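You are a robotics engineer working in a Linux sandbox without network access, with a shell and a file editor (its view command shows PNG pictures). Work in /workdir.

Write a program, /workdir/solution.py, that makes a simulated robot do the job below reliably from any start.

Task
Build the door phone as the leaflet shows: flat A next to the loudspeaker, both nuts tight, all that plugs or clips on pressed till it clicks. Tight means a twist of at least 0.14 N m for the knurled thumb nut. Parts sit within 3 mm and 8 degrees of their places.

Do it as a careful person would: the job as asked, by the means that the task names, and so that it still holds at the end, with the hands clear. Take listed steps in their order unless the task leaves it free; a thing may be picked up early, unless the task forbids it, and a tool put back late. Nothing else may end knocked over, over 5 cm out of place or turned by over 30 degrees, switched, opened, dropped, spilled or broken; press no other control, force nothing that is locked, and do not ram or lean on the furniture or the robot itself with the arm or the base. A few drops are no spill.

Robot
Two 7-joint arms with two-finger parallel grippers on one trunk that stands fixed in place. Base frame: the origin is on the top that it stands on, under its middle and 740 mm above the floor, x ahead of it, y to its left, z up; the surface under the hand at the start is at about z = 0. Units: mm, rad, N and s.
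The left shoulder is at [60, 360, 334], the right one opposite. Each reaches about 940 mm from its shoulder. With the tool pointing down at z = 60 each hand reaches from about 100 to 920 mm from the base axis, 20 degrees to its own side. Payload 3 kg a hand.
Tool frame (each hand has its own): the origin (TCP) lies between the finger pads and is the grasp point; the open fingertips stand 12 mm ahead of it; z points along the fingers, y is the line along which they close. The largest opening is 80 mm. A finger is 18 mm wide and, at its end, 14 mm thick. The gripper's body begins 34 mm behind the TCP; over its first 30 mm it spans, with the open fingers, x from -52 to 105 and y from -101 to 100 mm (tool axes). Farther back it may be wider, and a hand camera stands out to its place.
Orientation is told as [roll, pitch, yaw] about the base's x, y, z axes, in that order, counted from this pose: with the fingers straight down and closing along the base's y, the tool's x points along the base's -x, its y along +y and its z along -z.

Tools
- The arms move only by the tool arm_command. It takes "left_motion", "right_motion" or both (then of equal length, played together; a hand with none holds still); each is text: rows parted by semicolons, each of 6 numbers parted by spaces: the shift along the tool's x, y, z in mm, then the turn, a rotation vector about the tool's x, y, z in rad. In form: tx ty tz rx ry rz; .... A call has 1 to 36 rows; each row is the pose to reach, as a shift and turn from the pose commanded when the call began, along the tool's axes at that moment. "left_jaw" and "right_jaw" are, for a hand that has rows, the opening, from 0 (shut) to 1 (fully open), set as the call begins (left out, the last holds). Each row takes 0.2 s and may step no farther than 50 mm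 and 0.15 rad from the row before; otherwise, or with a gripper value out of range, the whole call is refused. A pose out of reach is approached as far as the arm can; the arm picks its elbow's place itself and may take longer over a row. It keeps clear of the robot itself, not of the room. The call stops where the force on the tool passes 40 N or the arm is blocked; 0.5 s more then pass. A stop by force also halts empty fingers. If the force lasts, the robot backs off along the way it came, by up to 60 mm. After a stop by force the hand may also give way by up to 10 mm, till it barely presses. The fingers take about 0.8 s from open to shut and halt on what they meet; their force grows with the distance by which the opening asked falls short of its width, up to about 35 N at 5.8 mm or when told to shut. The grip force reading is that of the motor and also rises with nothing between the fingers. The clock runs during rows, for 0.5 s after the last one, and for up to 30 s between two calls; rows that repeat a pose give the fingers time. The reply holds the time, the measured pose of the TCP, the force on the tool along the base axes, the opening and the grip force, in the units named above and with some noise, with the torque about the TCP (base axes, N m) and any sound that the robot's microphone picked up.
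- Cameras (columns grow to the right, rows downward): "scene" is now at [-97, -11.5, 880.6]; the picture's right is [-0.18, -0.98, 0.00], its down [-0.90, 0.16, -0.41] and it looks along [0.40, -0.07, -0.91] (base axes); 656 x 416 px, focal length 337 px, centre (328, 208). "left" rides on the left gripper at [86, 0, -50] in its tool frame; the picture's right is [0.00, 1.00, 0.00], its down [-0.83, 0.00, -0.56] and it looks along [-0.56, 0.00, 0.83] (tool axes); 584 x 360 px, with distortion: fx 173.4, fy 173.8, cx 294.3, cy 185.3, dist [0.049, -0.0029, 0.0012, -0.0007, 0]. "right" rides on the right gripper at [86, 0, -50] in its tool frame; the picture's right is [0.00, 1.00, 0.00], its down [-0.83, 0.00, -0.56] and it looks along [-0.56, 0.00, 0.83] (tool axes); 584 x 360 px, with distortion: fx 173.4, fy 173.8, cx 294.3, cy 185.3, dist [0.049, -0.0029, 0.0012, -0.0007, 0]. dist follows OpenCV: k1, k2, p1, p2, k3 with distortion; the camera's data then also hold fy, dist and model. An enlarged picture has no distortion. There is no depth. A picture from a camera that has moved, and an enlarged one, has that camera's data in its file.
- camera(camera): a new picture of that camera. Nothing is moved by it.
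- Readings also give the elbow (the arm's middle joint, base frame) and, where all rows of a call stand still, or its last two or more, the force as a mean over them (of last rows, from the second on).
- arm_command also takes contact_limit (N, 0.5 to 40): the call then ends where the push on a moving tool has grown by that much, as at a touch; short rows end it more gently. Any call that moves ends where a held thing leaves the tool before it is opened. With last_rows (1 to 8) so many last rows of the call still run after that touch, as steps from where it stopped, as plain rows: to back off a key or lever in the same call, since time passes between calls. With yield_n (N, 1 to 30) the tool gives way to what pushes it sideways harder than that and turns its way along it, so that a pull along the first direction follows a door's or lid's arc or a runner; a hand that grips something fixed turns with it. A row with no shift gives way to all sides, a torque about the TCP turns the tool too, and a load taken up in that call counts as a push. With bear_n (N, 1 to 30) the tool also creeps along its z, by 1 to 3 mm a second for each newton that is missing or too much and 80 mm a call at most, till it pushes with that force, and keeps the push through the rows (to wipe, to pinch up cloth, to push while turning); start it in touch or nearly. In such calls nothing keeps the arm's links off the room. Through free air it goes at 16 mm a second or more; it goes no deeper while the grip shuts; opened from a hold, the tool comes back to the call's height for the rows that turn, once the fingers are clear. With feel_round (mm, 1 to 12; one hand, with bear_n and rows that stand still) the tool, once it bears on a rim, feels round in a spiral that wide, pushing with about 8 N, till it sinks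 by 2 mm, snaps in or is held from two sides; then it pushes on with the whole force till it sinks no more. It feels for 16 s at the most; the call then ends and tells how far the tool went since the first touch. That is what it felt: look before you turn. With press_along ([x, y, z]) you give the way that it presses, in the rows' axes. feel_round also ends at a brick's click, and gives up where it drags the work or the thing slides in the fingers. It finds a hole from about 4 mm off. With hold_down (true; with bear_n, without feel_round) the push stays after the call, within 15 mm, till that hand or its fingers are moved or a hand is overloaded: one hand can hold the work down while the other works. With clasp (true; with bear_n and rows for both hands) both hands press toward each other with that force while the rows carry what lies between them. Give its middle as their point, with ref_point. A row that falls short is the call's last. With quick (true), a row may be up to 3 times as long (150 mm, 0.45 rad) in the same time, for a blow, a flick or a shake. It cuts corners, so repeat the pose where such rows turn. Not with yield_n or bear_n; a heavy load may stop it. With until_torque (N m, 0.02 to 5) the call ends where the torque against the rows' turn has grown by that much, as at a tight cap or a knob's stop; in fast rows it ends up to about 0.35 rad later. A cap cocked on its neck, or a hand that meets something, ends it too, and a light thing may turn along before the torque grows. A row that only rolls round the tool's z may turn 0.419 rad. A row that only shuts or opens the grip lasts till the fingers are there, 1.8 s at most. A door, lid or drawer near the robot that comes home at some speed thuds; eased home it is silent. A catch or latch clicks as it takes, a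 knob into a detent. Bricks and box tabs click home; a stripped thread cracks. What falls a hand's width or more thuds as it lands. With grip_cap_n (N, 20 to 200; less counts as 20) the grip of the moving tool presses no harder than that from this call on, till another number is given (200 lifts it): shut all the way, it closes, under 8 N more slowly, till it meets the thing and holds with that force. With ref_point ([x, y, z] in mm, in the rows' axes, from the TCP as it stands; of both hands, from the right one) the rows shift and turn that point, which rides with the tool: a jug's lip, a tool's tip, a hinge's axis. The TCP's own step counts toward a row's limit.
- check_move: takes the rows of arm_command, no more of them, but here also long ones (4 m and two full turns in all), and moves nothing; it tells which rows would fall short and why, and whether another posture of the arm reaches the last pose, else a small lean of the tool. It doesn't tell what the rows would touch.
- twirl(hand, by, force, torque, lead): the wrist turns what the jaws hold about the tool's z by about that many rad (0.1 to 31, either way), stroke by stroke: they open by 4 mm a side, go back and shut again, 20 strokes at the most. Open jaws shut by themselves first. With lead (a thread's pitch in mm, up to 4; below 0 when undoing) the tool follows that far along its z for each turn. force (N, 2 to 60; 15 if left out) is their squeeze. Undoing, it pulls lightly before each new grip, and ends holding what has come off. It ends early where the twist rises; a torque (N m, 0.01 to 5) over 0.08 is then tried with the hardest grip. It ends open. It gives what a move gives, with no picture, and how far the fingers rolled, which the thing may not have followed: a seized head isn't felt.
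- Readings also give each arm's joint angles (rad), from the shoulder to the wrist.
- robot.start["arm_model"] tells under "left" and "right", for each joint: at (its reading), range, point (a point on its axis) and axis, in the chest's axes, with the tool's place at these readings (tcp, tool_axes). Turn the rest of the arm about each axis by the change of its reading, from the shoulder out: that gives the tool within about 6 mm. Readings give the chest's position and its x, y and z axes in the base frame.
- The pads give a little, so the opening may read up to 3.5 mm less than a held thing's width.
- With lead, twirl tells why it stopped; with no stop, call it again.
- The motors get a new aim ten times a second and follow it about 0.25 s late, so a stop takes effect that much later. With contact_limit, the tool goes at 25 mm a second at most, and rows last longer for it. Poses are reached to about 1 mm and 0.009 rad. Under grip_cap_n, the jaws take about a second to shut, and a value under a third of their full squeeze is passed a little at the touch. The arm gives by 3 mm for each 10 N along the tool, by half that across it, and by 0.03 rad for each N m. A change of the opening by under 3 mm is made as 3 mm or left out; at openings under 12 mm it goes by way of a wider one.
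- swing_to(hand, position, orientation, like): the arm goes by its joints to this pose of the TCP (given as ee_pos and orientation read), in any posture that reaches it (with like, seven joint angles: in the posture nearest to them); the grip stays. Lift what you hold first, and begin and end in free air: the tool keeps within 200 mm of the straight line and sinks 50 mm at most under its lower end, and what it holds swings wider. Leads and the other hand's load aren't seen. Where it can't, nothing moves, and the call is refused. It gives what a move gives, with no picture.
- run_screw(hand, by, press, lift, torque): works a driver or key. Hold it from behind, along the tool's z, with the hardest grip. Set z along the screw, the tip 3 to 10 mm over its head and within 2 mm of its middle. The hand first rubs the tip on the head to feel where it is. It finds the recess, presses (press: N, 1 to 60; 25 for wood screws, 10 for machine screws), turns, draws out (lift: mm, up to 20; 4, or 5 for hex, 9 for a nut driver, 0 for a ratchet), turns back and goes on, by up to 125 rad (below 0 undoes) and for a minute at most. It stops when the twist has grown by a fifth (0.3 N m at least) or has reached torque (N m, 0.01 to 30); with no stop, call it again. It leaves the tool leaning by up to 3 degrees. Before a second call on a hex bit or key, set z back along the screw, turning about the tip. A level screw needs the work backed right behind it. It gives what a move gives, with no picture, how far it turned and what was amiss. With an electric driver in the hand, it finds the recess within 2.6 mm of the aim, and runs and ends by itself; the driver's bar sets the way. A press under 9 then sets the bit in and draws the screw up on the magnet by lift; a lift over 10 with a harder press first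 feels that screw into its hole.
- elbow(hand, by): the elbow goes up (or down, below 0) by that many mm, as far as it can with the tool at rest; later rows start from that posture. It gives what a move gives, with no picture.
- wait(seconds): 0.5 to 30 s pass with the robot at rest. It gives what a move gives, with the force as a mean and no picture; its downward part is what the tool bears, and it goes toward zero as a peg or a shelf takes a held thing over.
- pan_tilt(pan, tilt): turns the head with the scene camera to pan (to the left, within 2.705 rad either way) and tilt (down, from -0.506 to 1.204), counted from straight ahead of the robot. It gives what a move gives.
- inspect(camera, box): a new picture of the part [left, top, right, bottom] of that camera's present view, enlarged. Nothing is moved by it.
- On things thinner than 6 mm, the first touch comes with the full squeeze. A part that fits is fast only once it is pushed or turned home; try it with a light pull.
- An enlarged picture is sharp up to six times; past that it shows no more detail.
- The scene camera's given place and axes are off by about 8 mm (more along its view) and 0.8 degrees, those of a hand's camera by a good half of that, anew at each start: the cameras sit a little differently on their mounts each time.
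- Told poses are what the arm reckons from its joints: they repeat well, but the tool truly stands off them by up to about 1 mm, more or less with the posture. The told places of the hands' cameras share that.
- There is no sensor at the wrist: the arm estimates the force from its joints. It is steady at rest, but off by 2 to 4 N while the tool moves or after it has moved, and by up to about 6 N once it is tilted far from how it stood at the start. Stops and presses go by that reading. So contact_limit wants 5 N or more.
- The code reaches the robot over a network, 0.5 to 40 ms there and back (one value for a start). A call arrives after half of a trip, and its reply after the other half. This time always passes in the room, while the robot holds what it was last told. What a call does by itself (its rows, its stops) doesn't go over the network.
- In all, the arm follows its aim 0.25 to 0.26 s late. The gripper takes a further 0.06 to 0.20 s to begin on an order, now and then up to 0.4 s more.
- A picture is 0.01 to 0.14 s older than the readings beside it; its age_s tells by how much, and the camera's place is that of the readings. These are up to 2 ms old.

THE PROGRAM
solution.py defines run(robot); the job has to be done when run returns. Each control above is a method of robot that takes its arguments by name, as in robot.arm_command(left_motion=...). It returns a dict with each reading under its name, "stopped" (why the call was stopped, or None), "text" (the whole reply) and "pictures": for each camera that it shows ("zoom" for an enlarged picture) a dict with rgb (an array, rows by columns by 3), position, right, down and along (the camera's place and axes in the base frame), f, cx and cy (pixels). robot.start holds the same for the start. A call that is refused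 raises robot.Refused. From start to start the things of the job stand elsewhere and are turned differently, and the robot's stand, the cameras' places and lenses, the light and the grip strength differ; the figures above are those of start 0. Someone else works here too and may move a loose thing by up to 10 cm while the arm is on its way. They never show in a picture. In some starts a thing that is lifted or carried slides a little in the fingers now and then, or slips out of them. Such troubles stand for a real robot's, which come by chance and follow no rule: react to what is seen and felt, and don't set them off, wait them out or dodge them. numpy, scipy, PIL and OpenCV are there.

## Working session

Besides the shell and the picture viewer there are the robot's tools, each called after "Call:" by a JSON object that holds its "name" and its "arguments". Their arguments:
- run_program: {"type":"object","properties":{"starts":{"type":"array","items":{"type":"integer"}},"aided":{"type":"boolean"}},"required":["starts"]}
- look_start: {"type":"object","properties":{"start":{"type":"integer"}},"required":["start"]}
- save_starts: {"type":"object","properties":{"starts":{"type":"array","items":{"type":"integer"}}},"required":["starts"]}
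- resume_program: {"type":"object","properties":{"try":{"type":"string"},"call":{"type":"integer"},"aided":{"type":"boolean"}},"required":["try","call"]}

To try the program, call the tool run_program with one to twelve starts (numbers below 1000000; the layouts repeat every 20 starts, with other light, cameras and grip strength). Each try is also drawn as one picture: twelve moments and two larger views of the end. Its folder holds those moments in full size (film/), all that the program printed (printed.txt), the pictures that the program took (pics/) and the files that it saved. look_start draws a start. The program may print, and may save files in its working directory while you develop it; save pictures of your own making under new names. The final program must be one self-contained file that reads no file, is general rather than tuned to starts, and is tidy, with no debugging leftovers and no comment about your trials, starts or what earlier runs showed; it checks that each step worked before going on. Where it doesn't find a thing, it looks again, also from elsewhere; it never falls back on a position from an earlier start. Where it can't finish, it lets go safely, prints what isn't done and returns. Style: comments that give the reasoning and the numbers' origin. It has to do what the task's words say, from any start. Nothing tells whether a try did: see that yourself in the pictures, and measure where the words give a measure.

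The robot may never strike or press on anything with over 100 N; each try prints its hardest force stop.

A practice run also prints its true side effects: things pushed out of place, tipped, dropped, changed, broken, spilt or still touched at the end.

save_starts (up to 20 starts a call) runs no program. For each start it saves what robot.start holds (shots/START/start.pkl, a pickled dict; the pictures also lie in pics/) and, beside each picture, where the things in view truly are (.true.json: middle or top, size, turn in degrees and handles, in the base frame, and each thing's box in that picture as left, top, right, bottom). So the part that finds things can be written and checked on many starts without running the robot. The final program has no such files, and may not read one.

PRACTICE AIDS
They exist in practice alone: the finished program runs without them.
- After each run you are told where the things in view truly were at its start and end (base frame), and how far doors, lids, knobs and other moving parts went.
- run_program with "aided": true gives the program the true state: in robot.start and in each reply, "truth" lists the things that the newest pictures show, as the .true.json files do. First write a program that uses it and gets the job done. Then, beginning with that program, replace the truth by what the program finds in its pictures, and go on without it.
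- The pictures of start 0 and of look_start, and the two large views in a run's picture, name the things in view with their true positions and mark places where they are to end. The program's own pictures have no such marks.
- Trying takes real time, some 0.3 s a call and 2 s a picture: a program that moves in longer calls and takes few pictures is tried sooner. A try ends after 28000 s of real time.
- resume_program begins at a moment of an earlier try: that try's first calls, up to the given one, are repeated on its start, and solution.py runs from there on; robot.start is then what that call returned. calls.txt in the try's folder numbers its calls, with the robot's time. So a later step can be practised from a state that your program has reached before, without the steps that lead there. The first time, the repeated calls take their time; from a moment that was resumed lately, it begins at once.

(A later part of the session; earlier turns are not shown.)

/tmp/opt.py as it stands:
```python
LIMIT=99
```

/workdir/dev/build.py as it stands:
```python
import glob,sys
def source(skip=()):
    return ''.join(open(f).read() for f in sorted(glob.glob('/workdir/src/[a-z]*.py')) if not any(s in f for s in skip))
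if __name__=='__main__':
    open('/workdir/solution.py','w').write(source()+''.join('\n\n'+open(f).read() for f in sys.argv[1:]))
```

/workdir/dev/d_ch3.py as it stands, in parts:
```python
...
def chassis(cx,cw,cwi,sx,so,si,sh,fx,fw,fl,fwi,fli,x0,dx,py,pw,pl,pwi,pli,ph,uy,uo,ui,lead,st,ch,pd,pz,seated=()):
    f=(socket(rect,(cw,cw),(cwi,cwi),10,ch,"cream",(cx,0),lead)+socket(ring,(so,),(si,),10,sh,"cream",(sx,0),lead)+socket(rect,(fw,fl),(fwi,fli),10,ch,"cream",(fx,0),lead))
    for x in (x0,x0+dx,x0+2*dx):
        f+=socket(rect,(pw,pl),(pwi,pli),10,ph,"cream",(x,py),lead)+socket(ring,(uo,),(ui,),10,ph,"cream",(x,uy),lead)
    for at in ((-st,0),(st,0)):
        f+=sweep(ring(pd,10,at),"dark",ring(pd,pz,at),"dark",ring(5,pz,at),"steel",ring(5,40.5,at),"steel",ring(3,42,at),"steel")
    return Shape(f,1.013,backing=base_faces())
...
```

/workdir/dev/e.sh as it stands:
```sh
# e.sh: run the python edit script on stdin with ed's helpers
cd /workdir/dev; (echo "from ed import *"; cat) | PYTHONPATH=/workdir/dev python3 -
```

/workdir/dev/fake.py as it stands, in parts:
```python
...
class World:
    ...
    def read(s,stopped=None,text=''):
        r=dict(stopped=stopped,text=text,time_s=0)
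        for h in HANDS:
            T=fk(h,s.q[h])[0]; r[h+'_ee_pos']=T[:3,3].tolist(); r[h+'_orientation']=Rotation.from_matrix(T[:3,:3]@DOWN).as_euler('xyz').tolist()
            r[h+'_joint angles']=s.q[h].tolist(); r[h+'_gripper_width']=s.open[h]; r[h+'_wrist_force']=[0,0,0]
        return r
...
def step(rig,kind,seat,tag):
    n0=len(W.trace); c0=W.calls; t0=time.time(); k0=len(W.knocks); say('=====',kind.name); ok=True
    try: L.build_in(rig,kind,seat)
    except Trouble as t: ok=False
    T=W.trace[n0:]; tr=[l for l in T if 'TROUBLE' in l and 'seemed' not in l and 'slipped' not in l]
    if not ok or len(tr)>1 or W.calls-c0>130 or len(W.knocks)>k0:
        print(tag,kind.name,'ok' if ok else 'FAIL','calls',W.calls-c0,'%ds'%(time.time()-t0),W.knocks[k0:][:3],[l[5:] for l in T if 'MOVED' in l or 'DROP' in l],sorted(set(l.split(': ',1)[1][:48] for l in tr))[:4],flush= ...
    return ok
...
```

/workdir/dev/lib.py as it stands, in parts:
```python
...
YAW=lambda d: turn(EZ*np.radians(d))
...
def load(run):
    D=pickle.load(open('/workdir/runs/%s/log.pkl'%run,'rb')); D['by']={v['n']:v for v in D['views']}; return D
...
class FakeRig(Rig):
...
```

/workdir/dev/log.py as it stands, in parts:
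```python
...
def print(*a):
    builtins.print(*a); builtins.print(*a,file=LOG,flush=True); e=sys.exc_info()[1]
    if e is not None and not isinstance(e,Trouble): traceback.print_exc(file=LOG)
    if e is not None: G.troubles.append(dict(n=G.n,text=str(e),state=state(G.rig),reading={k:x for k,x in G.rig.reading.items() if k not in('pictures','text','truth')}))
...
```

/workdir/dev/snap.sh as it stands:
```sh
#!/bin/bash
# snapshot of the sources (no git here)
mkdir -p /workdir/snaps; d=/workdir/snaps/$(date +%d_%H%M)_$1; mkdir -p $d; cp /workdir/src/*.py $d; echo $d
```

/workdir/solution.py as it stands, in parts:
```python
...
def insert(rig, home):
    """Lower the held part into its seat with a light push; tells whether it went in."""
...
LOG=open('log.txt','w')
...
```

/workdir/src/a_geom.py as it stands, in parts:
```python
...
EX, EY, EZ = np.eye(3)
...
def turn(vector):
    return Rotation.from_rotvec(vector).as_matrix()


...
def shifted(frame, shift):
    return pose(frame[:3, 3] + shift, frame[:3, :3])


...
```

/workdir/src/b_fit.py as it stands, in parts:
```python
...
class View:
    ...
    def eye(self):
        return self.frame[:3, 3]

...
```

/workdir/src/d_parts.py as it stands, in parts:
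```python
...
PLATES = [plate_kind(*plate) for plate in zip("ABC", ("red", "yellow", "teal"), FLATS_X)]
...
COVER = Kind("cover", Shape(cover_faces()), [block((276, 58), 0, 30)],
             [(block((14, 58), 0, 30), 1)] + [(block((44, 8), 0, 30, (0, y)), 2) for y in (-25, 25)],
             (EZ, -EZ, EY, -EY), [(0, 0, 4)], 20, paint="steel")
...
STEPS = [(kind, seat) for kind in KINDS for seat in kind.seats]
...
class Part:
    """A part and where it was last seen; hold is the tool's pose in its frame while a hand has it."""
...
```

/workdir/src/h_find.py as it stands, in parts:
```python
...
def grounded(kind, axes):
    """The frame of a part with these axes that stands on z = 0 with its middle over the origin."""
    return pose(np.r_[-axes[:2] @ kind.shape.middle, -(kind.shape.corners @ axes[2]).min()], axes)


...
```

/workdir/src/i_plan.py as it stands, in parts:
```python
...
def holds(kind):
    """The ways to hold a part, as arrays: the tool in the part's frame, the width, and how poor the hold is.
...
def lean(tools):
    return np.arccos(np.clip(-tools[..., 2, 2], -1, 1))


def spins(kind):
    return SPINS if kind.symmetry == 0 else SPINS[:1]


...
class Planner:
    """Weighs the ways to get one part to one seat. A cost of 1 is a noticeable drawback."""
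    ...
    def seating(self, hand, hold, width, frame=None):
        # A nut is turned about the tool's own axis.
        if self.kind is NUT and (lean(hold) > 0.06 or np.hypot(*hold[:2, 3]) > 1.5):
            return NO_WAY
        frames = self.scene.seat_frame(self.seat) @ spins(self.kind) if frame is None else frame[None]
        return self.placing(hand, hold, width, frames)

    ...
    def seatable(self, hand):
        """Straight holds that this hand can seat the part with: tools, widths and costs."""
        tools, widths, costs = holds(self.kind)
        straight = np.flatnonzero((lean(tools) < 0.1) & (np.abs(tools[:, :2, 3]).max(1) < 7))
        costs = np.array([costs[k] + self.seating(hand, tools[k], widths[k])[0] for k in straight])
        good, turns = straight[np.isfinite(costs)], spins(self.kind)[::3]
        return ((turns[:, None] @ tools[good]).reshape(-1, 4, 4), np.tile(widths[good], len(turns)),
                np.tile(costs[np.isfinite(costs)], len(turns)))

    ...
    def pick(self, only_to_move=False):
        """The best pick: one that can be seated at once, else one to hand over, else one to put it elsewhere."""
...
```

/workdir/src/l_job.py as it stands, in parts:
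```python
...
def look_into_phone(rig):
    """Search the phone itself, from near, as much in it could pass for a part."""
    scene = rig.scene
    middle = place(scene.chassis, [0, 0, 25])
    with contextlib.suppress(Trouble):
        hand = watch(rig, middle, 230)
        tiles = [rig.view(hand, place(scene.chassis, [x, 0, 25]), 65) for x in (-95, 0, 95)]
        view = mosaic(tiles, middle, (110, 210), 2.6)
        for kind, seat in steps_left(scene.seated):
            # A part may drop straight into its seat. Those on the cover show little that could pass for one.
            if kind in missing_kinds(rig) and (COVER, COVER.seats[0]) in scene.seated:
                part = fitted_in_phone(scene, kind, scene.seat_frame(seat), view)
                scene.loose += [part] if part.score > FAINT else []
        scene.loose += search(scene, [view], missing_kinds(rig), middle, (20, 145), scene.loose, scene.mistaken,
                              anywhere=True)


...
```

```bash
cd /workdir/dev && tail -60 ../runs/048_start133/log.txt | cut -c1-220; cat > t60.py <<'EOF'
from lib import *
D=load('048_start133')
ns=sorted(D['by']); v=D['by'][ns[-1]]
rig=FakeRig(v['state'],v['reading']); sc=rig.scene; rig.held=None
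full=tuple(STEPS[:9])
for kind in PLATES:
  for A in (np.eye(3),YAW(90),turn(EY*np.pi/2),turn(EX*np.pi/2)):
    sc.seated=tuple(s for s in full if s[0] is not kind); sc.failed=[]
    part=Part(kind,sc.chassis@shifted(grounded(kind,A),[0,100,0])); sc.loose=[part]; pl=Planner(rig,part,kind.seats[0])
    t=time.time(); pk=pl.pick()
    if pk is None: print(kind.name,'NONE'); continue
    print(kind.name,pk.hand,'hold',pk.hold[:3,3].round(),'z',pk.hold[:3,2].round(2),'w',pk.width,[ '%.1f'%getattr(pl,n)(pk.hand,pk.hold,pk.width)[0] for n in ('seating','handing','setting_down')],'%.0fs'%(time.time()-t))
EOF
OPENBLAS_NUM_THREADS=1 python3 t60.py
```

```text
1295 2450 look l True True 0.70 [420.8 -88.3  16. ] moved 0.5 err[0.8 0.7 0. ] tilt 89/90 yaw 177/-3
1297 2452 look l False True 0.69 [420.2 -88.3  16. ] moved 0.6 err[ 0.2  0.7 -0. ] tilt 89/90 yaw 171/-3
1300 2458 gripped l w25.2/26 open +12.0 lean 0/90 [ 9.25  0.   16.  ]
1303 2460 hold 0.80 change [-0.02 -0.24  0.22 -0.   -0.    0.  ] err[0.2 0.5 0.1] tilt 89/90 yaw 151/172
1303 2460 == set_down name plate A (2711s)
1307 2466 > arm_c l [ 423.2 -148.4   25.5] F [-1.3 -0.5  0.5] stopped in row 13 (left hand): TOUCH, as far along as the tool got
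1309 2469 == take name plate A (2722s)
1313 2494 look l True True 0.71 [ 420.  -148.    15.9] moved 0.4 err[-0.   1.  -0.1] tilt 89/90 yaw -162/-3
1316 2497 look l False True 0.70 [ 420.  -147.8   15.8] moved 0.2 err[ 0.   1.2 -0.2] tilt 89/90 yaw -179/-3
1320 2503 gripped l w25.2/26 open +12.0 lean 0/90 [ 9.25  0.   16.  ]
1323 2505 hold 0.82 change [ 0.06  0.32  0.47 -0.   -0.    0.  ] err[ 0.1 -0.1 -0.2] tilt 90/90 yaw 85/-132
1323 2505 == set_down name plate A (2776s)
1327 2512 > arm_c l [423.2 -89.2  25.9] F [-0.6 -0.7  2. ] stopped in row 13 (left hand): TOUCH, as far along as the tool got
1329 2514 == take name plate A (2788s)
1333 2538 look l True True 0.68 [420.  -88.2  16. ] moved 0.8 err[-0.   0.8  0. ] tilt 89/90 yaw 179/-3
1335 2540 look l False True 0.69 [419.8 -88.6  16. ] moved 0.5 err[-0.2  0.4  0. ] tilt 89/90 yaw 172/-3
1338 2546 gripped l w25.2/26 open +12.0 lean 0/90 [ 9.25  0.   16.  ]
1341 2548 hold 0.80 change [ 0.07 -0.38  0.75  0.   -0.   -0.  ] err[-0.   0.4 -0.4] tilt 90/90 yaw 41/-116
1341 2548 == set_down name plate A (2840s)
1345 2555 > arm_c l [ 422.4 -149.1   26.1] F [ 0.4 -1.7  1.3] stopped in row 13 (left hand): TOUCH, as far along as the tool got
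1347 2558 == hunt  (2853s)
1363 2566 survey: missing [] low []
1363 2566 == take name plate A (2889s)
1368 2602 look l True True 0.70 [ 419.4 -148.4   15.9] moved 3.4 err[ 0.4  0.6 -0.1] tilt 90/90 yaw -87/-3
1370 2626 look l False True 0.70 [ 419.2 -148.6   15.8] moved 0.3 err[ 0.2  0.4 -0.2] tilt 89/90 yaw 175/-3
1373 2632 gripped l w25.2/26 open +12.0 lean 0/90 [ 9.25  0.   16.  ]
1376 2634 hold 0.81 change [-0.19  0.11  0.79  0.   -0.   -0.  ] err[ 0.6  1.  -0.4] tilt 90/90 yaw 88/89
1376 2634 == set_down name plate A (2975s)
1381 2641 > arm_c l [422.  -89.5  25.6] F [ 1.6 -0.1  2. ] stopped in row 12 (left hand): TOUCH, as far along as the tool got
1383 2644 == take name plate A (2987s)
1387 2667 look l True True 0.69 [418.9 -89.1  16. ] moved 0.8 err[-0.1 -0.1  0. ] tilt 89/90 yaw 179/-3
1390 2671 look l False True 0.69 [418.9 -89.   15.9] moved 0.2 err[-0.1 -0.  -0.1] tilt 89/90 yaw -177/-3
1394 2677 gripped l w25.2/26 open +12.0 lean 0/90 [ 9.25  0.   16.  ]
1397 2679 hold 0.80 change [-0.02 -0.39  0.33  0.    0.   -0.  ] err[-0.3  0.8 -0.5] tilt 90/90 yaw 33/-90
1397 2679 == set_down name plate A (3040s)
1401 2687 > arm_c l [ 422.9 -149.3   25.7] F [1.8 0.1 0.3] stopped in row 13 (left hand): TOUCH, as far along as the tool got
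1403 2690 == take name plate A (3052s)
1407 2717 look l True True 0.70 [ 419.5 -148.7   16. ] moved 0.4 err[-0.5  0.3 -0. ] tilt 89/90 yaw -159/-3
1409 2719 look l False True 0.70 [ 419.3 -148.8   15.6] moved 0.4 err[-0.7  0.2 -0.4] tilt 89/90 yaw 164/-3
1413 2726 gripped l w25.2/26 open +12.0 lean 0/90 [ 9.25  0.   16.  ]
1416 2728 hold 0.83 change [-0.15 -0.36  0.73  0.   -0.    0.  ] err[ 0.7  0.6 -0.3] tilt 90/90 yaw 82/-94
1416 2728 == set_down name plate A (3107s)
1421 2735 > arm_c l [424.2 -89.3  25.1] F [0.  0.1 0.3] stopped in row 13 (left hand): TOUCH, as far along as the tool got
1423 2738 == take name plate A (3119s)
1428 2763 look l True True 0.69 [420.3 -88.8  16. ] moved 0.6 err[ 0.3  0.2 -0. ] tilt 89/90 yaw -178/-3
1431 2767 look l False True 0.70 [420.4 -89.   15.9] moved 0.2 err[ 0.4  0.  -0.1] tilt 89/90 yaw 164/-3
1434 2772 gripped l w25.2/26 open +12.0 lean 0/90 [ 9.25  0.   16.  ]
1437 2774 hold 0.81 change [-0.04 -0.25  0.06  0.   -0.   -0.  ] err[-0.1  0.8 -0.2] tilt 90/90 yaw 45/-98
1437 2774 == set_down name plate A (3171s)
1441 2781 > arm_c l [ 423.8 -148.8   25.2] F [0.1 0.5 1.2] stopped in row 13 (left hand): TOUCH, as far along as the tool got
1443 2784 == take name plate A (3182s)
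1448 2811 look l True True 0.70 [ 420.2 -148.1   16. ] moved 0.4 err[0.2 0.9 0. ] tilt 89/90 yaw -170/-3
1451 2814 look l False True 0.70 [ 420.4 -148.2   16. ] moved 0.2 err[ 0.4  0.8 -0. ] tilt 89/90 yaw 174/-3
1455 2821 gripped l w25.2/26 open +12.0 lean 0/90 [ 9.25  0.   16.  ]
1458 2822 hold 0.83 change [-0.18 -0.4   0.19 -0.   -0.    0.  ] err[ 0.1  0.3 -0.1] tilt 89/90 yaw -151/-144
Stopped: gave up on the name plate A.
1458 2822 == set_down name plate A (3238s)
1462 2829 > arm_c l [424.7 -89.1  24.9] F [ 0.9 -0.9  0.9] stopped in row 13 (left hand): TOUCH, as far along as the tool got
Not built in: name plate A, cover, thumb nut, thumb nut, lens bezel, rain hood.
1466 2836 end (3251s) cpu 1202s 546MB
name plate A left hold [ 0.  7. 32.] z [ 0.   -0.26 -0.97] w 14.0 ['1.1', 'inf', '0.3'] 4s
name plate A right hold [ 0.  7. 32.] z [ 0.   -0.26 -0.97] w 14.0 ['1.0', 'inf', '0.3'] 3s
name plate A left hold [-10.   0.  16.] z [1. 0. 0.] w 26.0 ['inf', 'inf', '3.1'] 21s
name plate A right hold [ 0. 16. 28.] z [ 0.   -0.71 -0.71] w 14.0 ['2.9', 'inf', 'inf'] 46s
name plate B left hold [ 0.  7. 32.] z [ 0.   -0.26 -0.97] w 14.0 ['1.0', 'inf', '0.3'] 4s
name plate B right hold [ 0.  7. 32.] z [ 0.   -0.26 -0.97] w 14.0 ['1.0', 'inf', '0.3'] 4s
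name plate B left hold [-10.   0.  16.] z [1. 0. 0.] w 26.0 ['inf', 'inf', '3.1'] 22s
name plate B left hold [ 0. 14. 16.] z [ 0. -1. -0.] w 14.0 ['inf', 'inf', '3.2'] 42s
name plate C left hold [ 0. -3. 34.] z [ 0.   -0.26 -0.97] w 14.0 ['1.0', 'inf', '0.3'] 5s
name plate C right hold [ 0. -3. 34.] z [ 0.   -0.26 -0.97] w 14.0 ['1.1', 'inf', '0.3'] 4s
name plate C left hold [-10.   0.  16.] z [1. 0. 0.] w 26.0 ['inf', 'inf', '3.1'] 21s
name plate C left hold [ 0. 14. 16.] z [ 0. -1. -0.] w 14.0 ['inf', 'inf', '3.2'] 41s
```

```bash
cd /workdir && bash dev/e.sh <<'EOF'
sub('src/i_plan.py',
('''        """Straight holds that this hand can seat the part with: tools, widths and costs."""
        tools, widths, costs = holds(self.kind)
        straight = np.flatnonzero((lean(tools) < 0.1) & (np.abs(tools[:, :2, 3]).max(1) < 7))
        costs = np.array([costs[k] + self.seating(hand, tools[k], widths[k])[0] for k in straight])
        good, turns = straight[np.isfinite(costs)], spins(self.kind)[::3]
''','''        """Holds from the top that this hand can seat the part with: tools, widths and costs."""
        tools, widths, own_costs = holds(self.kind)
        # Straight ones, unless the neighbours are in already: then only a finger's corner may fit between them.
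        for steepest in (0.1, 0.3):
            chosen = np.flatnonzero((lean(tools) < steepest) & (np.abs(tools[:, :2, 3]).max(1) < 7))
            costs = np.array([own_costs[k] + self.seating(hand, tools[k], widths[k])[0] for k in chosen])
            if np.isfinite(costs).any():
                break
        good, turns = chosen[np.isfinite(costs)], spins(self.kind)[::3]
'''))
sub('src/l_job.py',("(COVER, COVER.seats[0]) in scene.seated:","scene.covered:"))
EOF
cd dev && OPENBLAS_NUM_THREADS=1 python3 t60.py
```

```text
name plate A left hold [ 0.  7. 32.] z [ 0.   -0.26 -0.97] w 14.0 ['1.1', 'inf', '0.3'] 3s
name plate A right hold [ 0.  7. 32.] z [ 0.   -0.26 -0.97] w 14.0 ['1.0', 'inf', '0.3'] 3s
name plate A right hold [-11.   0.  13.] z [0.97 0.   0.26] w 26.0 ['inf', '5.7', '3.4'] 14s
name plate A left hold [ 0. 10.  8.] z [ 0. -1. -0.] w 14.0 ['inf', '5.3', '3.2'] 17s
name plate B left hold [ 0.  7. 32.] z [ 0.   -0.26 -0.97] w 14.0 ['1.0', 'inf', '0.3'] 4s
name plate B right hold [ 0.  7. 32.] z [ 0.   -0.26 -0.97] w 14.0 ['1.0', 'inf', '0.3'] 4s
name plate B right hold [-11.   0.  13.] z [0.97 0.   0.26] w 26.0 ['inf', '5.6', '3.4'] 15s
name plate B left hold [ 0. 10.  8.] z [ 0. -1. -0.] w 14.0 ['inf', '5.4', '3.2'] 19s
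name plate C left hold [ 0. -3. 34.] z [ 0.   -0.26 -0.97] w 14.0 ['1.0', 'inf', '0.3'] 5s
name plate C right hold [ 0. -3. 34.] z [ 0.   -0.26 -0.97] w 14.0 ['1.1', 'inf', '0.3'] 3s
name plate C right hold [-10.   0.  10.] z [0.97 0.   0.26] w 26.0 ['inf', '5.7', '3.5'] 6s
name plate C left hold [ 0. 16. 12.] z [ 0.   -0.97  0.26] w 14.0 ['inf', '5.8', '3.4'] 14s
```

```bash
cd /workdir && cat dev/x_drop.py; echo ----; cat /tmp/drop1.py; echo ----; cat dev/mk.sh; echo ---; cat dev/log.py | head -80; bash dev/snap.sh reseat
```

```text
# dev only: let go of held parts at random moments, to test the recovery
import random
G.rnd=None; G.plan={}; G.held_calls=0; G.last_step=-1
_call2=Rig.call
def _d(self,name,**a):
    if G.rnd is None:
        G.rnd=random.Random(int(self.robot.start['pictures']['scene']['rgb'].sum())+SEED)
        G.plan={k:G.rnd.randint(*{COVER:(2,4),PUSH:(1,9)}.get(kind,(1,5))) for k,(kind,_) in enumerate(STEPS) if G.rnd.random()<ODDS.get(kind.name,ODDS[''])}
        say('PLAN drops',{STEPS[k][0].name+str(k):n for k,n in G.plan.items()})
    step=len(self.scene.seated)
    if step!=G.last_step: G.last_step,G.held_calls=step,0
    p=self.held
    if p and step in G.plan and name in('arm_command','swing_to') and not any(k in a for k in('contact_limit','bear_n','left_jaw','right_jaw')) and self.tool(p.hand)[2,3]>60 \
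            and np.linalg.norm(self.tool('left')[:3,3]-self.tool('right')[:3,3])>60:
        G.held_calls+=1
        if G.held_calls>=G.plan[step]:
            del G.plan[step]; h=p.hand
            if p.kind is COVER and self.tool(h)[2,3]>85:
                U=G.rnd.uniform; T=self.tool(h); T=pose(place(self.scene.chassis,[U(-25,25),U(-25,25),U(90,130)]),turn(EZ*U(-.35,.35))@T[:3,:3]); way=step_between(self.tool(h),T)
                _call2(self,'arm_command',**{h+'_motion':';'.join(' '.join('%.4f'%x for x in way*(k+1)/10) for k in range(10))}); a=None
            say('DROP',p.kind.name,self.tool(h)[:3,3].round()); z='0 0 0 0 0 0'
            _call2(self,'arm_command',**{h+'_motion':';'.join([z]*5),h+'_jaw':min(1,(p.width+14)/80)})
            _call2(self,'arm_command',**{h+'_motion':';'.join([z]*5),h+'_jaw':0})
            if a is None: return _call2(self,'wait',seconds=.5)
    return _call2(self,name,**a)
Rig.call=_d
----
SEED=2; ODDS={'':0.15,'cover':1.0,'rain hood':0.5,'thumb nut':.3,'lens bezel':.5}
----
# mk.sh [LIMIT] [RUN CALL]: build solution.py with the dev wrapper
cd /workdir; echo "LIMIT=${1:-99}" > /tmp/opt.py; [ -n "$2" ] && echo "RESUME=('$2',$3)" >> /tmp/opt.py
python3 dev/build.py /tmp/opt.py dev/log.py $EXTRA && python3 -m pyflakes solution.py 2>/dev/null | head; wc -l solution.py
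---
# dev wrapper: logs, records views, saves states for resume
import pickle,time,traceback
np.set_printoptions(precision=2,suppress=True,linewidth=170)
class G: troubles=[]; moves=[]; n=0; views=[]; states={}; truth=[]; t0=time.time(); depth=0; rig=None; picture=None
RESUME=globals().get('RESUME'); LIMIT=globals().get('LIMIT',99)
import builtins,sys
LOG=open('log.txt','w')
def say(*a): builtins.print('%4d %4.0f'%(G.n,G.rig.reading['time_s']),'  '*G.depth+' '.join(str(x) for x in a),flush=True,file=LOG)
def print(*a):
    builtins.print(*a); builtins.print(*a,file=LOG,flush=True); e=sys.exc_info()[1]
    if e is not None and not isinstance(e,Trouble): traceback.print_exc(file=LOG)
    if e is not None: G.troubles.append(dict(n=G.n,text=str(e),state=state(G.rig),reading={k:x for k,x in G.rig.reading.items() if k not in('pictures','text','truth')}))
_call=Rig.call
def _c(self,name,**a):
    G.n+=1
    try: r=_call(self,name,**a)
    except Refused as t:
        if name=='swing_to': say('REFUSED swing',a['hand'][0],np.round(a['position']),np.round(a['like'],2),str(t)[41:70] if 'no way there' not in str(t) else '')
        else: say('REFUSED',str(t)[:150])
        G.moves.append((G.n,name,a,str(t)))
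        raise
    if name!='inspect': G.moves.append((G.n,name,a,{k:x for k,x in self.reading.items() if k not in('pictures','text','truth')}))
    if name=='inspect': G.picture=r['pictures']['zoom']; G.truth=r.get('truth') or []
    extra=[l for l in r['text'].split('\n') if not l.startswith(('left_','right_','chest','head ','time','stops so')) and 'joints allow' not in l and name!='inspect']
    if extra:
        h=a.get('hand') or ('left' if 'left_motion' in a else 'right')
        say('>',name[:5],h[0],self.tool(h)[:3,3].round(1),'F',self.force(h),' / '.join(extra).replace('the force on the tool changed by as much as was asked; the commanded pose now lies on the row\'s line','TOUCH')[:260])
    return r
Rig.call=_c
_view=Rig.view
def _v(self,camera,point,half):
    v=_view(self,camera,point,half); P=dict(G.picture); P['rgb']=cv2.imencode('.jpg',P['rgb'],[1,97])[1]
    G.views.append(dict(n=G.n,camera=camera,point=point,half=half,picture=P,frame=v.frame,truth=G.truth,reading={k:x for k,x in self.reading.items() if k not in('pictures','text','truth')},state=state(self)))
    return v
Rig.view=_v
def pp(p): return None if p is None else dict(p.__dict__,kind=KINDS.index(p.kind))
def state(rig):
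    s=rig.scene
    return dict(chassis=s.chassis,leaflet=s.leaflet,loose=[pp(p) for p in s.loose],seated=[(KINDS.index(k),x) for k,x in s.seated],held=pp(rig.held),corr=dict(rig.corrections),gains=dict(rig.gains),lost_at=s.lost_at,failed=list(s.failed))
def restore(rig,d):
    s=rig.scene; P=lambda p:None if p is None else Part(**dict(p,kind=KINDS[p['kind']]))
    s.chassis,s.leaflet,s.loose,s.seated,rig.held,rig.corrections=d['chassis'],d['leaflet'],[P(p) for p in d['loose']],tuple((KINDS[k],x) for k,x in d['seated']),P(d['held']),d['corr']
    rig.gains=d.get('gains') or {h:np.ones(3,np.float32) for h in HANDS}
    s.lost_at,s.failed=d['lost_at'],[f for f in d['failed'] if len(f)==2]
def terr(p):
    n={'name plate A':'red','name plate B':'yellow','name plate C':'teal'}.get(p.kind.name,p.kind.name); c=[t for t in G.truth if n in t['name']]
    if not c: return ''
    t=min(c,key=lambda t:np.linalg.norm(p.middle-t['centre'])); yaw=np.degrees(np.arctan2(p.frame[1,0],p.frame[0,0]))
    return 'err%s tilt %d/%d'%((p.middle-t['centre']).round(1),np.degrees(np.arccos(np.clip(p.frame[2,2],-1,1))),t['tilt'])+(' yaw %d/%d'%(yaw,t['yaw']) if p.kind.symmetry else '')
def wrap(name,after=None,before=None):
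    f=globals()[name]
    def g(*a,**k):
        x=before(*a,**k) if before else None
        r=f(*a,**k)
        if after: after(r,x,*a,**k)
        return r
    globals()[name]=g
def mark(rig,*a,**k): G.states[G.n]=state(rig)
wrap('look_at',lambda r,x,rig,hand,part,afresh:say('look',hand[0],afresh,r,'%.2f'%part.score,part.middle.round(1),'moved %.1f'%np.linalg.norm(part.middle-x),terr(part)),lambda rig,hand,part,afresh:part.middle)
wrap('measure_hold',lambda r,x,rig,view:say('hold %.2f'%rig.held.score,'change',step_between(inverse(x),inverse(rig.held.hold)),terr(rig.held)),lambda rig,view:rig.held.hold)
wrap('measure_chassis',lambda r,x,rig,view:say('chassis',rig.scene.chassis[:3,3],'change',step_between(x,rig.scene.chassis)[:3],'%.2f/%d'%(G.fit.found,G.fit.length)),lambda rig,view:rig.scene.chassis)
wrap('track',lambda r,x,*a,**k:setattr(G,'fit',r))
wrap('close_on',lambda r,x,rig,part,pick:say('gripped',pick.hand[0],'w%.1f/%d'%(rig.opening(pick.hand),pick.width),'open +%.1f'%(pick.opening-pick.width),'lean %d/%d'%(np.degrees(lean(rig.tool(pick.hand))),np.degrees(lean(pick.hold))),pick.hold[:3,3]))
wrap('insert',lambda r,x,rig,home:say('inserted',r,(rig.tool(rig.held.hand)-home)[:3,3],'miss',*G.miss[-4:]))
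wrap('tighten',lambda r,x,*a:say('tight',r))
wrap('sits_right',lambda r,x,rig,hand,part,seat:say('SITS',r,'%.2f'%part.score,place(inverse(rig.scene.seat_frame(seat)),part.frame[:3,3]),terr(part)))
wrap('survey',lambda r,x,sc,*a,**k:say('survey: missing',[k.name for k in missing_kinds(G.rig)],'low',[(p.kind.name,round(float(p.score),2)) for p in sc.loose if p.score<.5]))
for _n in ('take','carry_on','hunt'): wrap(_n,None,mark)
for _n in ('take','set_down','hand_over','seat_part','hunt','press_home','make_room','unscrew','look_into_phone'): wrap(_n,None,lambda rig,*a,_n=_n,**k:say('==',_n,a[0].kind.name if a and hasattr(a[0],'kind') else '','(%ds)'%(time.time()-G.t0)))
_feel=Rig.feel
def _f(self,hand,target,*a,**k):
    r=_feel(self,hand,target,*a,**k); G.miss.append((self.tool(hand)-target)[:2,3].round(1)); return r
Rig.feel=_f; G.miss=[]
_press=Rig.press
def _p(self,hand,free,force,home):
    _press(self,hand,free,force,home); say('pressed',force,'F',self.force(hand)-free,'left %.1f'%(self.tool(hand)[2,3]-home[2,3]))
Rig.press=_p
_build=build_in
def build_in(rig,kind,seat):
    if (kind,seat) in rig.scene.seated: return
/workdir/snaps/03_0936_reseat
```

```bash
cd /workdir/dev && (OPENBLAS_NUM_THREADS=1 timeout 560 python3 fake.py 200 202 0.3 0.1 > /tmp/f1.txt 2>&1 & OPENBLAS_NUM_THREADS=1 timeout 560 python3 fake.py 210 212 0.3 0.1 > /tmp/f2.txt 2>&1; wait); tail -20 /tmp/f1.txt /tmp/f2.txt
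```

```text
tail: option used in invalid context -- 2
```

```bash
cd /workdir/dev && cat /tmp/f1.txt /tmp/f2.txt | cut -c1-250; sed -n 80,120p log.py
```

```text
seed 200 fails 0 calls 336 swings 67 round 0 shoves 1 63s
201/13 rain hood ok calls 15 1s [('swing', 3)] [] []
seed 201 fails 0 calls 301 swings 55 round 0 shoves 0 37s
seed 210 fails 0 calls 367 swings 75 round 0 shoves 1 76s
seed 211 fails 0 calls 352 swings 70 round 0 shoves 1 39s
    if (kind,seat) in rig.scene.seated: return
    if len(rig.scene.seated)>=LIMIT: raise Trouble('limit')
    _build(rig,kind,seat)
_init=Rig.__init__; _ready=get_ready
def _i(self,robot,scene):
    G.rig=self
    if not RESUME: return _init(self,robot,scene)
    if isinstance(RESUME,list): globals()['RESUME']=min(RESUME,key=lambda r:abs(r[2]-robot.start['time_s']))
    D=pickle.load(open('/workdir/runs/%s/log.pkl'%RESUME[0],'rb')); G.n=RESUME[1]
    self.robot,self.scene,self.reading,self.held,self.clicks=robot,scene,robot.start,None,0
    self.lenses,self.told_mounts=D['lenses'],D['told']; restore(self,D['states'][RESUME[1]])
Rig.__init__=_i
def get_ready(rig):
    if not RESUME: _ready(rig)
_run=run
def run(robot):
    try: _run(robot)
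    finally:
        pickle.dump(dict(troubles=G.troubles,moves=G.moves,views=G.views,states=G.states,lenses=G.rig.lenses,told=G.rig.told_mounts),open('log.pkl','wb')); say('end (%ds) cpu %ds %dMB'%(time.time()-G.t0,time.process_time(),__import__('resource').getrusage(0).ru_maxrss//1024))
```

```bash
cd /workdir && cat > dev/x_late.py <<'EOF'
# dev only: one name plate goes in after the pushes, as if it had been knocked out
_run3=run
def run(robot):
    k=int(robot.start['pictures']['scene']['rgb'].sum())%3; step=STEPS.pop(3+k); STEPS.insert(8,step)
    ODDS[step[0].name]=0.7; builtins.print('late',step[0].name,file=LOG)
    _run3(robot)
EOF
echo "SEED=5; ODDS={'':0.04,'cover':0.2,'rain hood':0.2,'thumb nut':.2,'lens bezel':.6}" > /tmp/drop1.py
EXTRA="/tmp/drop1.py dev/x_drop.py dev/x_late.py" bash dev/mk.sh; python3 -c "import ast;ast.parse(open('solution.py').read())"
```

```text
3074 solution.py
```

Call:
{"name": "run_program", "arguments": {"starts": [138,139,140,141,142,143,144,145], "aided": true}}

```text
start 138: the program ran to its end; ended at 1167 s after 616 calls; force stops 0; side effects: none; picture: runs/049_start138/film.png
truly, at the start (base frame, mm): round loudspeaker middle [352.0, 231.0, 17.0], turned -171.0 degrees; red name plate middle [401.0, -247.0, 22.0], turned -15.0 degrees; yellow name plate middle [400.0, -377.0, 13.0], turned -2.0 degrees; teal name plate middle [401.0, -49.0, 22.0], turned -103.0 degrees; door phone cover middle [475.0, 30.0, 24.0], turned -90.0 degrees; camera module middle [360.0, 360.0, 24.0], turned 161.0 degrees; fob reader middle [246.0, 269.0, 15.0], turned 97.0 degrees; steel bell push middle [464.0, -140.0, 15.0], turned 163.0 degrees; steel bell push middle [367.0, -314.0, 15.0], turned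 -154.0 degrees; steel bell push middle [337.0, -364.0, 7.0], turned -30.0 degrees; knurled thumb nut middle [402.0, -146.0, 17.0], turned 157.0 degrees; knurled thumb nut middle [452.0, -221.0, 17.0], turned -1.0 degrees; lens bezel middle [440.0, -376.0, 6.0], turned -36.0 degrees; rain hood middle [436.0, 336.0, 35.0], turned 62.0 degrees; door phone leaflet middle [639.0, 44.0, 133.0], turned -90.0 degrees; green job board middle [390.0, 30.0, 9.0], turned -90.0 degrees
truly, at the end (base frame, mm): red name plate middle [349.0, 39.0, 33.0], turned -90.0 degrees; yellow name plate middle [349.0, 7.0, 33.0], turned -90.0 degrees; teal name plate middle [349.0, -25.0, 33.0], turned -90.0 degrees; door phone cover middle [341.0, 30.0, 28.0], turned -90.0 degrees; camera module middle [341.0, 121.0, 35.0], turned -91.0 degrees; steel bell push middle [325.0, 7.0, 33.0], turned -165.0 degrees; steel bell push middle [325.0, 39.0, 33.0], turned -31.0 degrees; steel bell push middle [325.0, -25.0, 33.0], turned 105.0 degrees; knurled thumb nut middle [340.0, -91.0, 50.0], turned 145.0 degrees; knurled thumb nut middle [341.0, 153.0, 50.0], turned -23.0 degrees; lens bezel middle [341.0, 120.0, 49.0], turned 38.0 degrees; rain hood middle [340.0, 140.0, 39.0], turned -90.0 degrees
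The door phone is built.

start 139: the program ran to its end; ended at 1138 s after 591 calls; force stops 0; side effects: none; picture: runs/049_start139/film.png
truly, at the start (base frame, mm): round loudspeaker middle [320.0, 270.0, 17.0], turned -90.0 degrees; red name plate middle [276.0, -221.0, 22.0], turned 148.0 degrees; yellow name plate middle [397.0, -171.0, 22.0], turned -5.0 degrees; teal name plate middle [411.0, -86.0, 22.0], turned 163.0 degrees; door phone cover middle [475.0, 80.0, 24.0], turned -90.0 degrees; camera module middle [216.0, 113.0, 15.0], turned 178.0 degrees; fob reader middle [267.0, 274.0, 19.0], turned -22.0 degrees; steel bell push middle [411.0, 109.0, 16.0], turned 11.0 degrees; steel bell push middle [332.0, -252.0, 16.0], turned 111.0 degrees; steel bell push middle [411.0, -318.0, 7.0], turned -47.0 degrees; knurled thumb nut middle [401.0, -30.0, 17.0], turned 121.0 degrees; knurled thumb nut middle [435.0, -180.0, 17.0], turned -90.0 degrees; lens bezel middle [400.0, -223.0, 15.0], turned -2.0 degrees; rain hood middle [390.0, 381.0, 35.0], turned 156.0 degrees; door phone leaflet middle [633.0, 80.0, 133.0], turned -90.0 degrees; green job board middle [390.0, 80.0, 9.0], turned -90.0 degrees
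truly, at the end (base frame, mm): round loudspeaker middle [340.0, 129.0, 27.0], turned 135.0 degrees; red name plate middle [349.0, 89.0, 33.0], turned -90.0 degrees; yellow name plate middle [349.0, 57.0, 33.0], turned -90.0 degrees; teal name plate middle [349.0, 25.0, 33.0], turned -90.0 degrees; door phone cover middle [340.0, 81.0, 28.0], turned -90.0 degrees; steel bell push middle [325.0, 89.0, 33.0], turned -165.0 degrees; steel bell push middle [325.0, 57.0, 33.0], turned 14.0 degrees; steel bell push middle [325.0, 25.0, 33.0], turned 89.0 degrees; knurled thumb nut middle [340.0, -41.0, 50.0], turned -43.0 degrees; knurled thumb nut middle [341.0, 203.0, 50.0], turned -34.0 degrees; lens bezel middle [341.0, 171.0, 49.0], turned -31.0 degrees; rain hood middle [341.0, 190.0, 39.0], turned -90.0 degrees
name plate C: the name plate C slipped out of the fingers
name plate C: the name plate C isn't where it seemed to be
The door phone is built.

start 140: the program ran to its end; ended at 1343 s after 1125 calls; force stops 0; side effects: none; picture: runs/049_start140/film.png
truly, at the start (base frame, mm): round loudspeaker middle [256.0, 124.0, 17.0], turned 19.0 degrees; red name plate middle [303.0, -411.0, 22.0], turned -109.0 degrees; teal name plate middle [369.0, -93.0, 22.0], turned -175.0 degrees; door phone cover middle [425.0, -70.0, 24.0], turned -90.0 degrees; camera module middle [164.0, 95.0, 15.0], turned 136.0 degrees; fob reader middle [159.0, 175.0, 10.0], turned 102.0 degrees; steel bell push middle [352.0, -262.0, 16.0], turned 127.0 degrees; steel bell push middle [391.0, -353.0, 16.0], turned -91.0 degrees; knurled thumb nut middle [366.0, -192.0, 17.0], turned 179.0 degrees; knurled thumb nut middle [380.0, -313.0, 17.0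], turned -34.0 degrees; lens bezel middle [304.0, -495.0, 6.0], turned 120.0 degrees; rain hood middle [383.0, 243.0, 35.0], turned -55.0 degrees; door phone leaflet middle [583.0, -70.0, 133.0], turned -90.0 degrees; green job board middle [340.0, -70.0, 9.0], turned -90.0 degrees; door phone chassis middle [290.0, -70.0, 30.0], turned -90.0 degrees
truly, at the end (base frame, mm): round loudspeaker middle [291.0, -22.0, 27.0], turned -116.0 degrees; red name plate middle [300.0, -63.0, 33.0], turned -90.0 degrees; yellow name plate middle [549.0, -569.0, 13.0], turned -114.0 degrees; teal name plate middle [300.0, -127.0, 33.0], turned -90.0 degrees; door phone cover middle [425.0, -70.0, 24.0], turned -90.0 degrees; camera module middle [291.0, 19.0, 35.0], turned -90.0 degrees; fob reader middle [291.0, -162.0, 30.0], turned -90.0 degrees; steel bell push middle [275.0, -126.0, 33.0], turned -17.0 degrees; steel bell push middle [275.0, -62.0, 33.0], turned -30.0 degrees; steel bell push middle [275.0, -94.0, 33.0], turned 94.0 degrees; knurled thumb nut middle [366.0, -192.0, 17.0], turned 179.0 degrees; knurled thumb nut middle [380.0, -313.0, 17.0], turned -34.0 degrees; lens bezel middle [304.0, -495.0, 6.0], turned 120.0 degrees; rain hood middle [383.0, 243.0, 35.0], turned -55.0 degrees
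name plate A: the name plate A slipped out of the fingers
bell push: the bell push isn't where it seemed to be
name plate B: the name plate B slipped out of the fingers
name plate B: the name plate B can't be found
name plate B: the name plate B can't be found
name plate B: the name plate B can't be found
name plate B: the name plate B can't be found
name plate B: the name plate B can't be found
name plate B: the name plate B can't be found
name plate B: the name plate B can't be found
name plate B: the name plate B can't be found
name plate B: the name plate B can't be found
name plate B: the name plate B can't be found
name plate B: the name plate B can't be found
name plate B: the name plate B can't be found
name plate B: the name plate B can't be found
name plate B: the name plate B can't be found
name plate B: the name plate B can't be found
name plate B: the name plate B can't be found
name plate B: the name plate B can't be found
name plate B: the name plate B can't be found
name plate B: the name plate B can't be found
Stopped: gave up on the name plate B.
Not built in: name plate B, cover, thumb nut, thumb nut, lens bezel, rain hood.

start 141: the program ran to its end; ended at 1354 s after 698 calls; force stops 1, the hardest at 47 N; side effects: none; picture: runs/049_start141/film.png
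truly, at the start (base frame, mm): round loudspeaker middle [320.0, 270.0, 17.0], turned -90.0 degrees; red name plate middle [336.0, -202.0, 22.0], turned -28.0 degrees; yellow name plate middle [427.0, -336.0, 13.0], turned 26.0 degrees; teal name plate middle [455.0, -83.0, 22.0], turned 127.0 degrees; door phone cover middle [475.0, 80.0, 24.0], turned -90.0 degrees; camera module middle [222.0, 193.0, 15.0], turned 39.0 degrees; fob reader middle [213.0, 269.0, 10.0], turned 74.0 degrees; steel bell push middle [381.0, -242.0, 16.0], turned -71.0 degrees; knurled thumb nut middle [414.0, -4.0, 17.0], turned -54.0 degrees; knurled thumb nut middle [435.0, -180.0, 17.0], turned -90.0 degrees; lens bezel middle [334.0, -279.0, 15.0], turned -150.0 degrees; rain hood middle [524.0, 363.0, 33.0], turned -89.0 degrees; door phone leaflet middle [633.0, 80.0, 133.0], turned -90.0 degrees; green job board middle [390.0, 80.0, 9.0], turned -90.0 degrees; door phone chassis middle [340.0, 80.0, 30.0], turned -90.0 degrees; orange t-shirt middle [461.0, 569.0, 46.0], its own corners (two of the hem, then the upper outer ends) [[505.0, 668.0, 2.0], [485.0, 635.0, 1.0], [421.0, 665.0, 30.0], [436.0, 666.0, 4.0]], the middle of its top edge [439.0, 510.0, 78.0], 12% lying open
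truly, at the end (base frame, mm): red name plate middle [349.0, 89.0, 33.0], turned -90.0 degrees; yellow name plate middle [350.0, 57.0, 33.0], turned -90.0 degrees; teal name plate middle [349.0, 25.0, 33.0], turned -90.0 degrees; door phone cover middle [340.0, 81.0, 28.0], turned -90.0 degrees; steel bell push middle [325.0, 25.0, 33.0], turned -15.0 degrees; steel bell push middle [325.0, 89.0, 33.0], turned -45.0 degrees; steel bell push middle [325.0, 57.0, 33.0], turned 1.0 degrees; knurled thumb nut middle [340.0, -41.0, 50.0], turned -1.0 degrees; knurled thumb nut middle [341.0, 203.0, 50.0], turned -37.0 degrees; lens bezel middle [341.0, 171.0, 49.0], turned 30.0 degrees; rain hood middle [341.0, 190.0, 39.0], turned -90.0 degrees
name plate C: the name plate C doesn't sit right
name plate B: the name plate B slipped out of the fingers
lens bezel: the lens bezel slipped out of the fingers
The door phone is built.

start 142: the program ran to its end; ended at 1356 s after 733 calls; force stops 0; side effects: none; picture: runs/049_start142/film.png
truly, at the start (base frame, mm): round loudspeaker middle [298.0, 78.0, 17.0], turned 97.0 degrees; red name plate middle [358.0, -526.0, 13.0], turned 70.0 degrees; yellow name plate middle [312.0, -467.0, 22.0], turned 40.0 degrees; teal name plate middle [255.0, -310.0, 23.0], turned -90.0 degrees; door phone cover middle [408.0, -88.0, 24.0], turned -97.0 degrees; camera module middle [213.0, 101.0, 24.0], turned 31.0 degrees; fob reader middle [212.0, -46.0, 19.0], turned -44.0 degrees; steel bell push middle [268.0, -339.0, 16.0], turned 94.0 degrees; steel bell push middle [372.0, -405.0, 16.0], turned -68.0 degrees; steel bell push middle [227.0, -472.0, 16.0], turned 13.0 degrees; knurled thumb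 nut middle [419.0, -282.0, 17.0], turned -178.0 degrees; knurled thumb nut middle [353.0, -360.0, 17.0], turned -92.0 degrees; lens bezel middle [255.0, -536.0, 6.0], turned 62.0 degrees; rain hood middle [357.0, 200.0, 35.0], turned 22.0 degrees; door phone leaflet middle [583.0, -120.0, 133.0], turned -90.0 degrees; green job board middle [340.0, -120.0, 9.0], turned -90.0 degrees
truly, at the end (base frame, mm): red name plate middle [298.0, -111.0, 33.0], turned -90.0 degrees; yellow name plate middle [298.0, -143.0, 33.0], turned -90.0 degrees; teal name plate middle [298.0, -175.0, 33.0], turned -90.0 degrees; door phone cover middle [289.0, -120.0, 28.0], turned -90.0 degrees; steel bell push middle [274.0, -143.0, 33.0], turned 121.0 degrees; steel bell push middle [274.0, -175.0, 33.0], turned -124.0 degrees; steel bell push middle [274.0, -111.0, 33.0], turned -15.0 degrees; knurled thumb nut middle [289.0, -241.0, 50.0], turned 9.0 degrees; knurled thumb nut middle [289.0, 3.0, 50.0], turned 19.0 degrees; lens bezel middle [289.0, -30.0, 49.0], turned 144.0 degrees; rain hood middle [289.0, -10.0, 39.0], turned -90.0 degrees
name plate C: the name plate C slipped out of the fingers
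name plate C: the name plate C isn't where it seemed to be
name plate C: the name plate C looks different each time
lens bezel: the lens bezel slipped out of the fingers
lens bezel: the lens bezel slipped out of the fingers
The door phone is built.

start 143: the program ran to its end; ended at 1362 s after 692 calls; force stops 0; side effects: none; picture: runs/049_start143/film.png
truly, at the start (base frame, mm): round loudspeaker middle [362.0, 66.0, 17.0], turned -93.0 degrees; red name plate middle [301.0, -347.0, 22.0], turned -143.0 degrees; yellow name plate middle [251.0, -409.0, 22.0], turned -11.0 degrees; teal name plate middle [329.0, -240.0, 22.0], turned -129.0 degrees; door phone cover middle [425.0, -70.0, 24.0], turned -90.0 degrees; camera module middle [179.0, 161.0, 15.0], turned 9.0 degrees; fob reader middle [192.0, 107.0, 13.0], turned 169.0 degrees; steel bell push middle [367.0, -128.0, 15.0], turned 161.0 degrees; steel bell push middle [353.0, -346.0, 15.0], turned 165.0 degrees; steel bell push middle [316.0, -416.0, 15.0], turned 160.0 degrees; knurled thumb nut middle [435.0, -240.0, 17.0], turned 155.0 degrees; knurled thumb nut middle [392.0, -344.0, 17.0], turned -173.0 degrees; lens bezel middle [360.0, -478.0, 6.0], turned -89.0 degrees; rain hood middle [435.0, 206.0, 35.0], turned 79.0 degrees; door phone leaflet middle [583.0, -70.0, 133.0], turned -90.0 degrees; green job board middle [340.0, -70.0, 9.0], turned -90.0 degrees
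truly, at the end (base frame, mm): red name plate middle [299.0, -61.0, 33.0], turned -90.0 degrees; yellow name plate middle [299.0, -93.0, 33.0], turned -90.0 degrees; teal name plate middle [299.0, -125.0, 33.0], turned -91.0 degrees; door phone cover middle [291.0, -69.0, 28.0], turned -90.0 degrees; steel bell push middle [274.0, -125.0, 33.0], turned 122.0 degrees; steel bell push middle [275.0, -61.0, 33.0], turned -16.0 degrees; steel bell push middle [275.0, -93.0, 33.0], turned 84.0 degrees; knurled thumb nut middle [290.0, -191.0, 50.0], turned 128.0 degrees; knurled thumb nut middle [291.0, 53.0, 50.0], turned 87.0 degrees; lens bezel middle [291.0, 21.0, 49.0], turned -2.0 degrees; rain hood middle [291.0, 40.0, 39.0], turned -90.0 degrees
name plate B: the left hand didn't get to [ 241. -409.  150.]
name plate B: the left hand didn't get to [ 224. -393.  115.]
cover: the cover slipped out of the fingers
lens bezel: the lens bezel slipped out of the fingers
The door phone is built.

start 144: the program ran to its end; ended at 1159 s after 622 calls; force stops 0; side effects: none; picture: runs/049_start144/film.png
truly, at the start (base frame, mm): round loudspeaker middle [395.0, 110.0, 17.0], turned -96.0 degrees; red name plate middle [336.0, -355.0, 22.0], turned 174.0 degrees; yellow name plate middle [423.0, -475.0, 13.0], turned -79.0 degrees; teal name plate middle [491.0, -241.0, 22.0], turned 68.0 degrees; door phone cover middle [475.0, -70.0, 24.0], turned -90.0 degrees; camera module middle [340.0, 217.0, 24.0], turned -18.0 degrees; fob reader middle [257.0, 51.0, 19.0], turned -89.0 degrees; steel bell push middle [404.0, -245.0, 15.0], turned 123.0 degrees; steel bell push middle [314.0, -424.0, 15.0], turned 40.0 degrees; steel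 bell push middle [433.0, -419.0, 15.0], turned -166.0 degrees; knurled thumb nut middle [414.0, -185.0, 17.0], turned -149.0 degrees; knurled thumb nut middle [418.0, -314.0, 17.0], turned -115.0 degrees; lens bezel middle [292.0, -474.0, 6.0], turned -146.0 degrees; rain hood middle [439.0, 208.0, 35.0], turned -144.0 degrees; door phone leaflet middle [633.0, -57.0, 133.0], turned -90.0 degrees; green job board middle [390.0, -70.0, 9.0], turned -90.0 degrees
truly, at the end (base frame, mm): red name plate middle [349.0, -61.0, 33.0], turned -90.0 degrees; yellow name plate middle [349.0, -93.0, 33.0], turned -90.0 degrees; teal name plate middle [349.0, -125.0, 33.0], turned -90.0 degrees; door phone cover middle [340.0, -69.0, 28.0], turned -90.0 degrees; steel bell push middle [325.0, -125.0, 33.0], turned -73.0 degrees; steel bell push middle [325.0, -61.0, 33.0], turned 135.0 degrees; steel bell push middle [325.0, -93.0, 33.0], turned 105.0 degrees; knurled thumb nut middle [340.0, -191.0, 50.0], turned 12.0 degrees; knurled thumb nut middle [340.0, 53.0, 50.0], turned -22.0 degrees; lens bezel middle [340.0, 21.0, 49.0], turned -102.0 degrees; rain hood middle [340.0, 40.0, 39.0], turned -90.0 degrees
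loudspeaker: the loudspeaker slipped out of the fingers
bell push: the bell push isn't where it seemed to be
The door phone is built.

start 145: the program ran to its end; ended at 1244 s after 697 calls; force stops 0; side effects: none; picture: runs/049_start145/film.png
truly, at the start (base frame, mm): round loudspeaker middle [320.0, 170.0, 17.0], turned -90.0 degrees; red name plate middle [340.0, -406.0, 7.0], turned -109.0 degrees; yellow name plate middle [288.0, -358.0, 22.0], turned -95.0 degrees; teal name plate middle [392.0, -200.0, 22.0], turned 41.0 degrees; door phone cover middle [475.0, -20.0, 24.0], turned -90.0 degrees; camera module middle [213.0, 31.0, 15.0], turned 21.0 degrees; fob reader middle [244.0, 116.0, 14.0], turned -111.0 degrees; steel bell push middle [413.0, -60.0, 16.0], turned 132.0 degrees; steel bell push middle [383.0, -431.0, 7.0], turned -176.0 degrees; steel bell push middle [302.0, -284.0, 15.0], turned 99.0 degrees; knurled thumb nut middle [404.0, -154.0, 17.0], turned 146.0 degrees; knurled thumb nut middle [414.0, -270.0, 17.0], turned -113.0 degrees; lens bezel middle [289.0, -431.0, 6.0], turned 110.0 degrees; rain hood middle [451.0, 255.0, 35.0], turned -172.0 degrees; door phone leaflet middle [633.0, -20.0, 133.0], turned -90.0 degrees; green job board middle [390.0, -20.0, 9.0], turned -90.0 degrees
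truly, at the end (base frame, mm): round loudspeaker middle [341.0, 29.0, 27.0], turned -75.0 degrees; red name plate middle [349.0, -11.0, 33.0], turned -90.0 degrees; yellow name plate middle [349.0, -44.0, 33.0], turned -90.0 degrees; teal name plate middle [349.0, -76.0, 33.0], turned -90.0 degrees; door phone cover middle [340.0, -20.0, 28.0], turned -90.0 degrees; steel bell push middle [325.0, -76.0, 33.0], turned -93.0 degrees; steel bell push middle [325.0, -12.0, 33.0], turned -165.0 degrees; steel bell push middle [325.0, -44.0, 33.0], turned 120.0 degrees; knurled thumb nut middle [340.0, -142.0, 50.0], turned 87.0 degrees; knurled thumb nut middle [341.0, 102.0, 50.0], turned -5.0 degrees; lens bezel middle [341.0, 70.0, 49.0], turned -56.0 degrees; rain hood middle [341.0, 89.0, 39.0], turned -90.0 degrees
bell push: the bell push slipped out of the fingers
The door phone is built.
```

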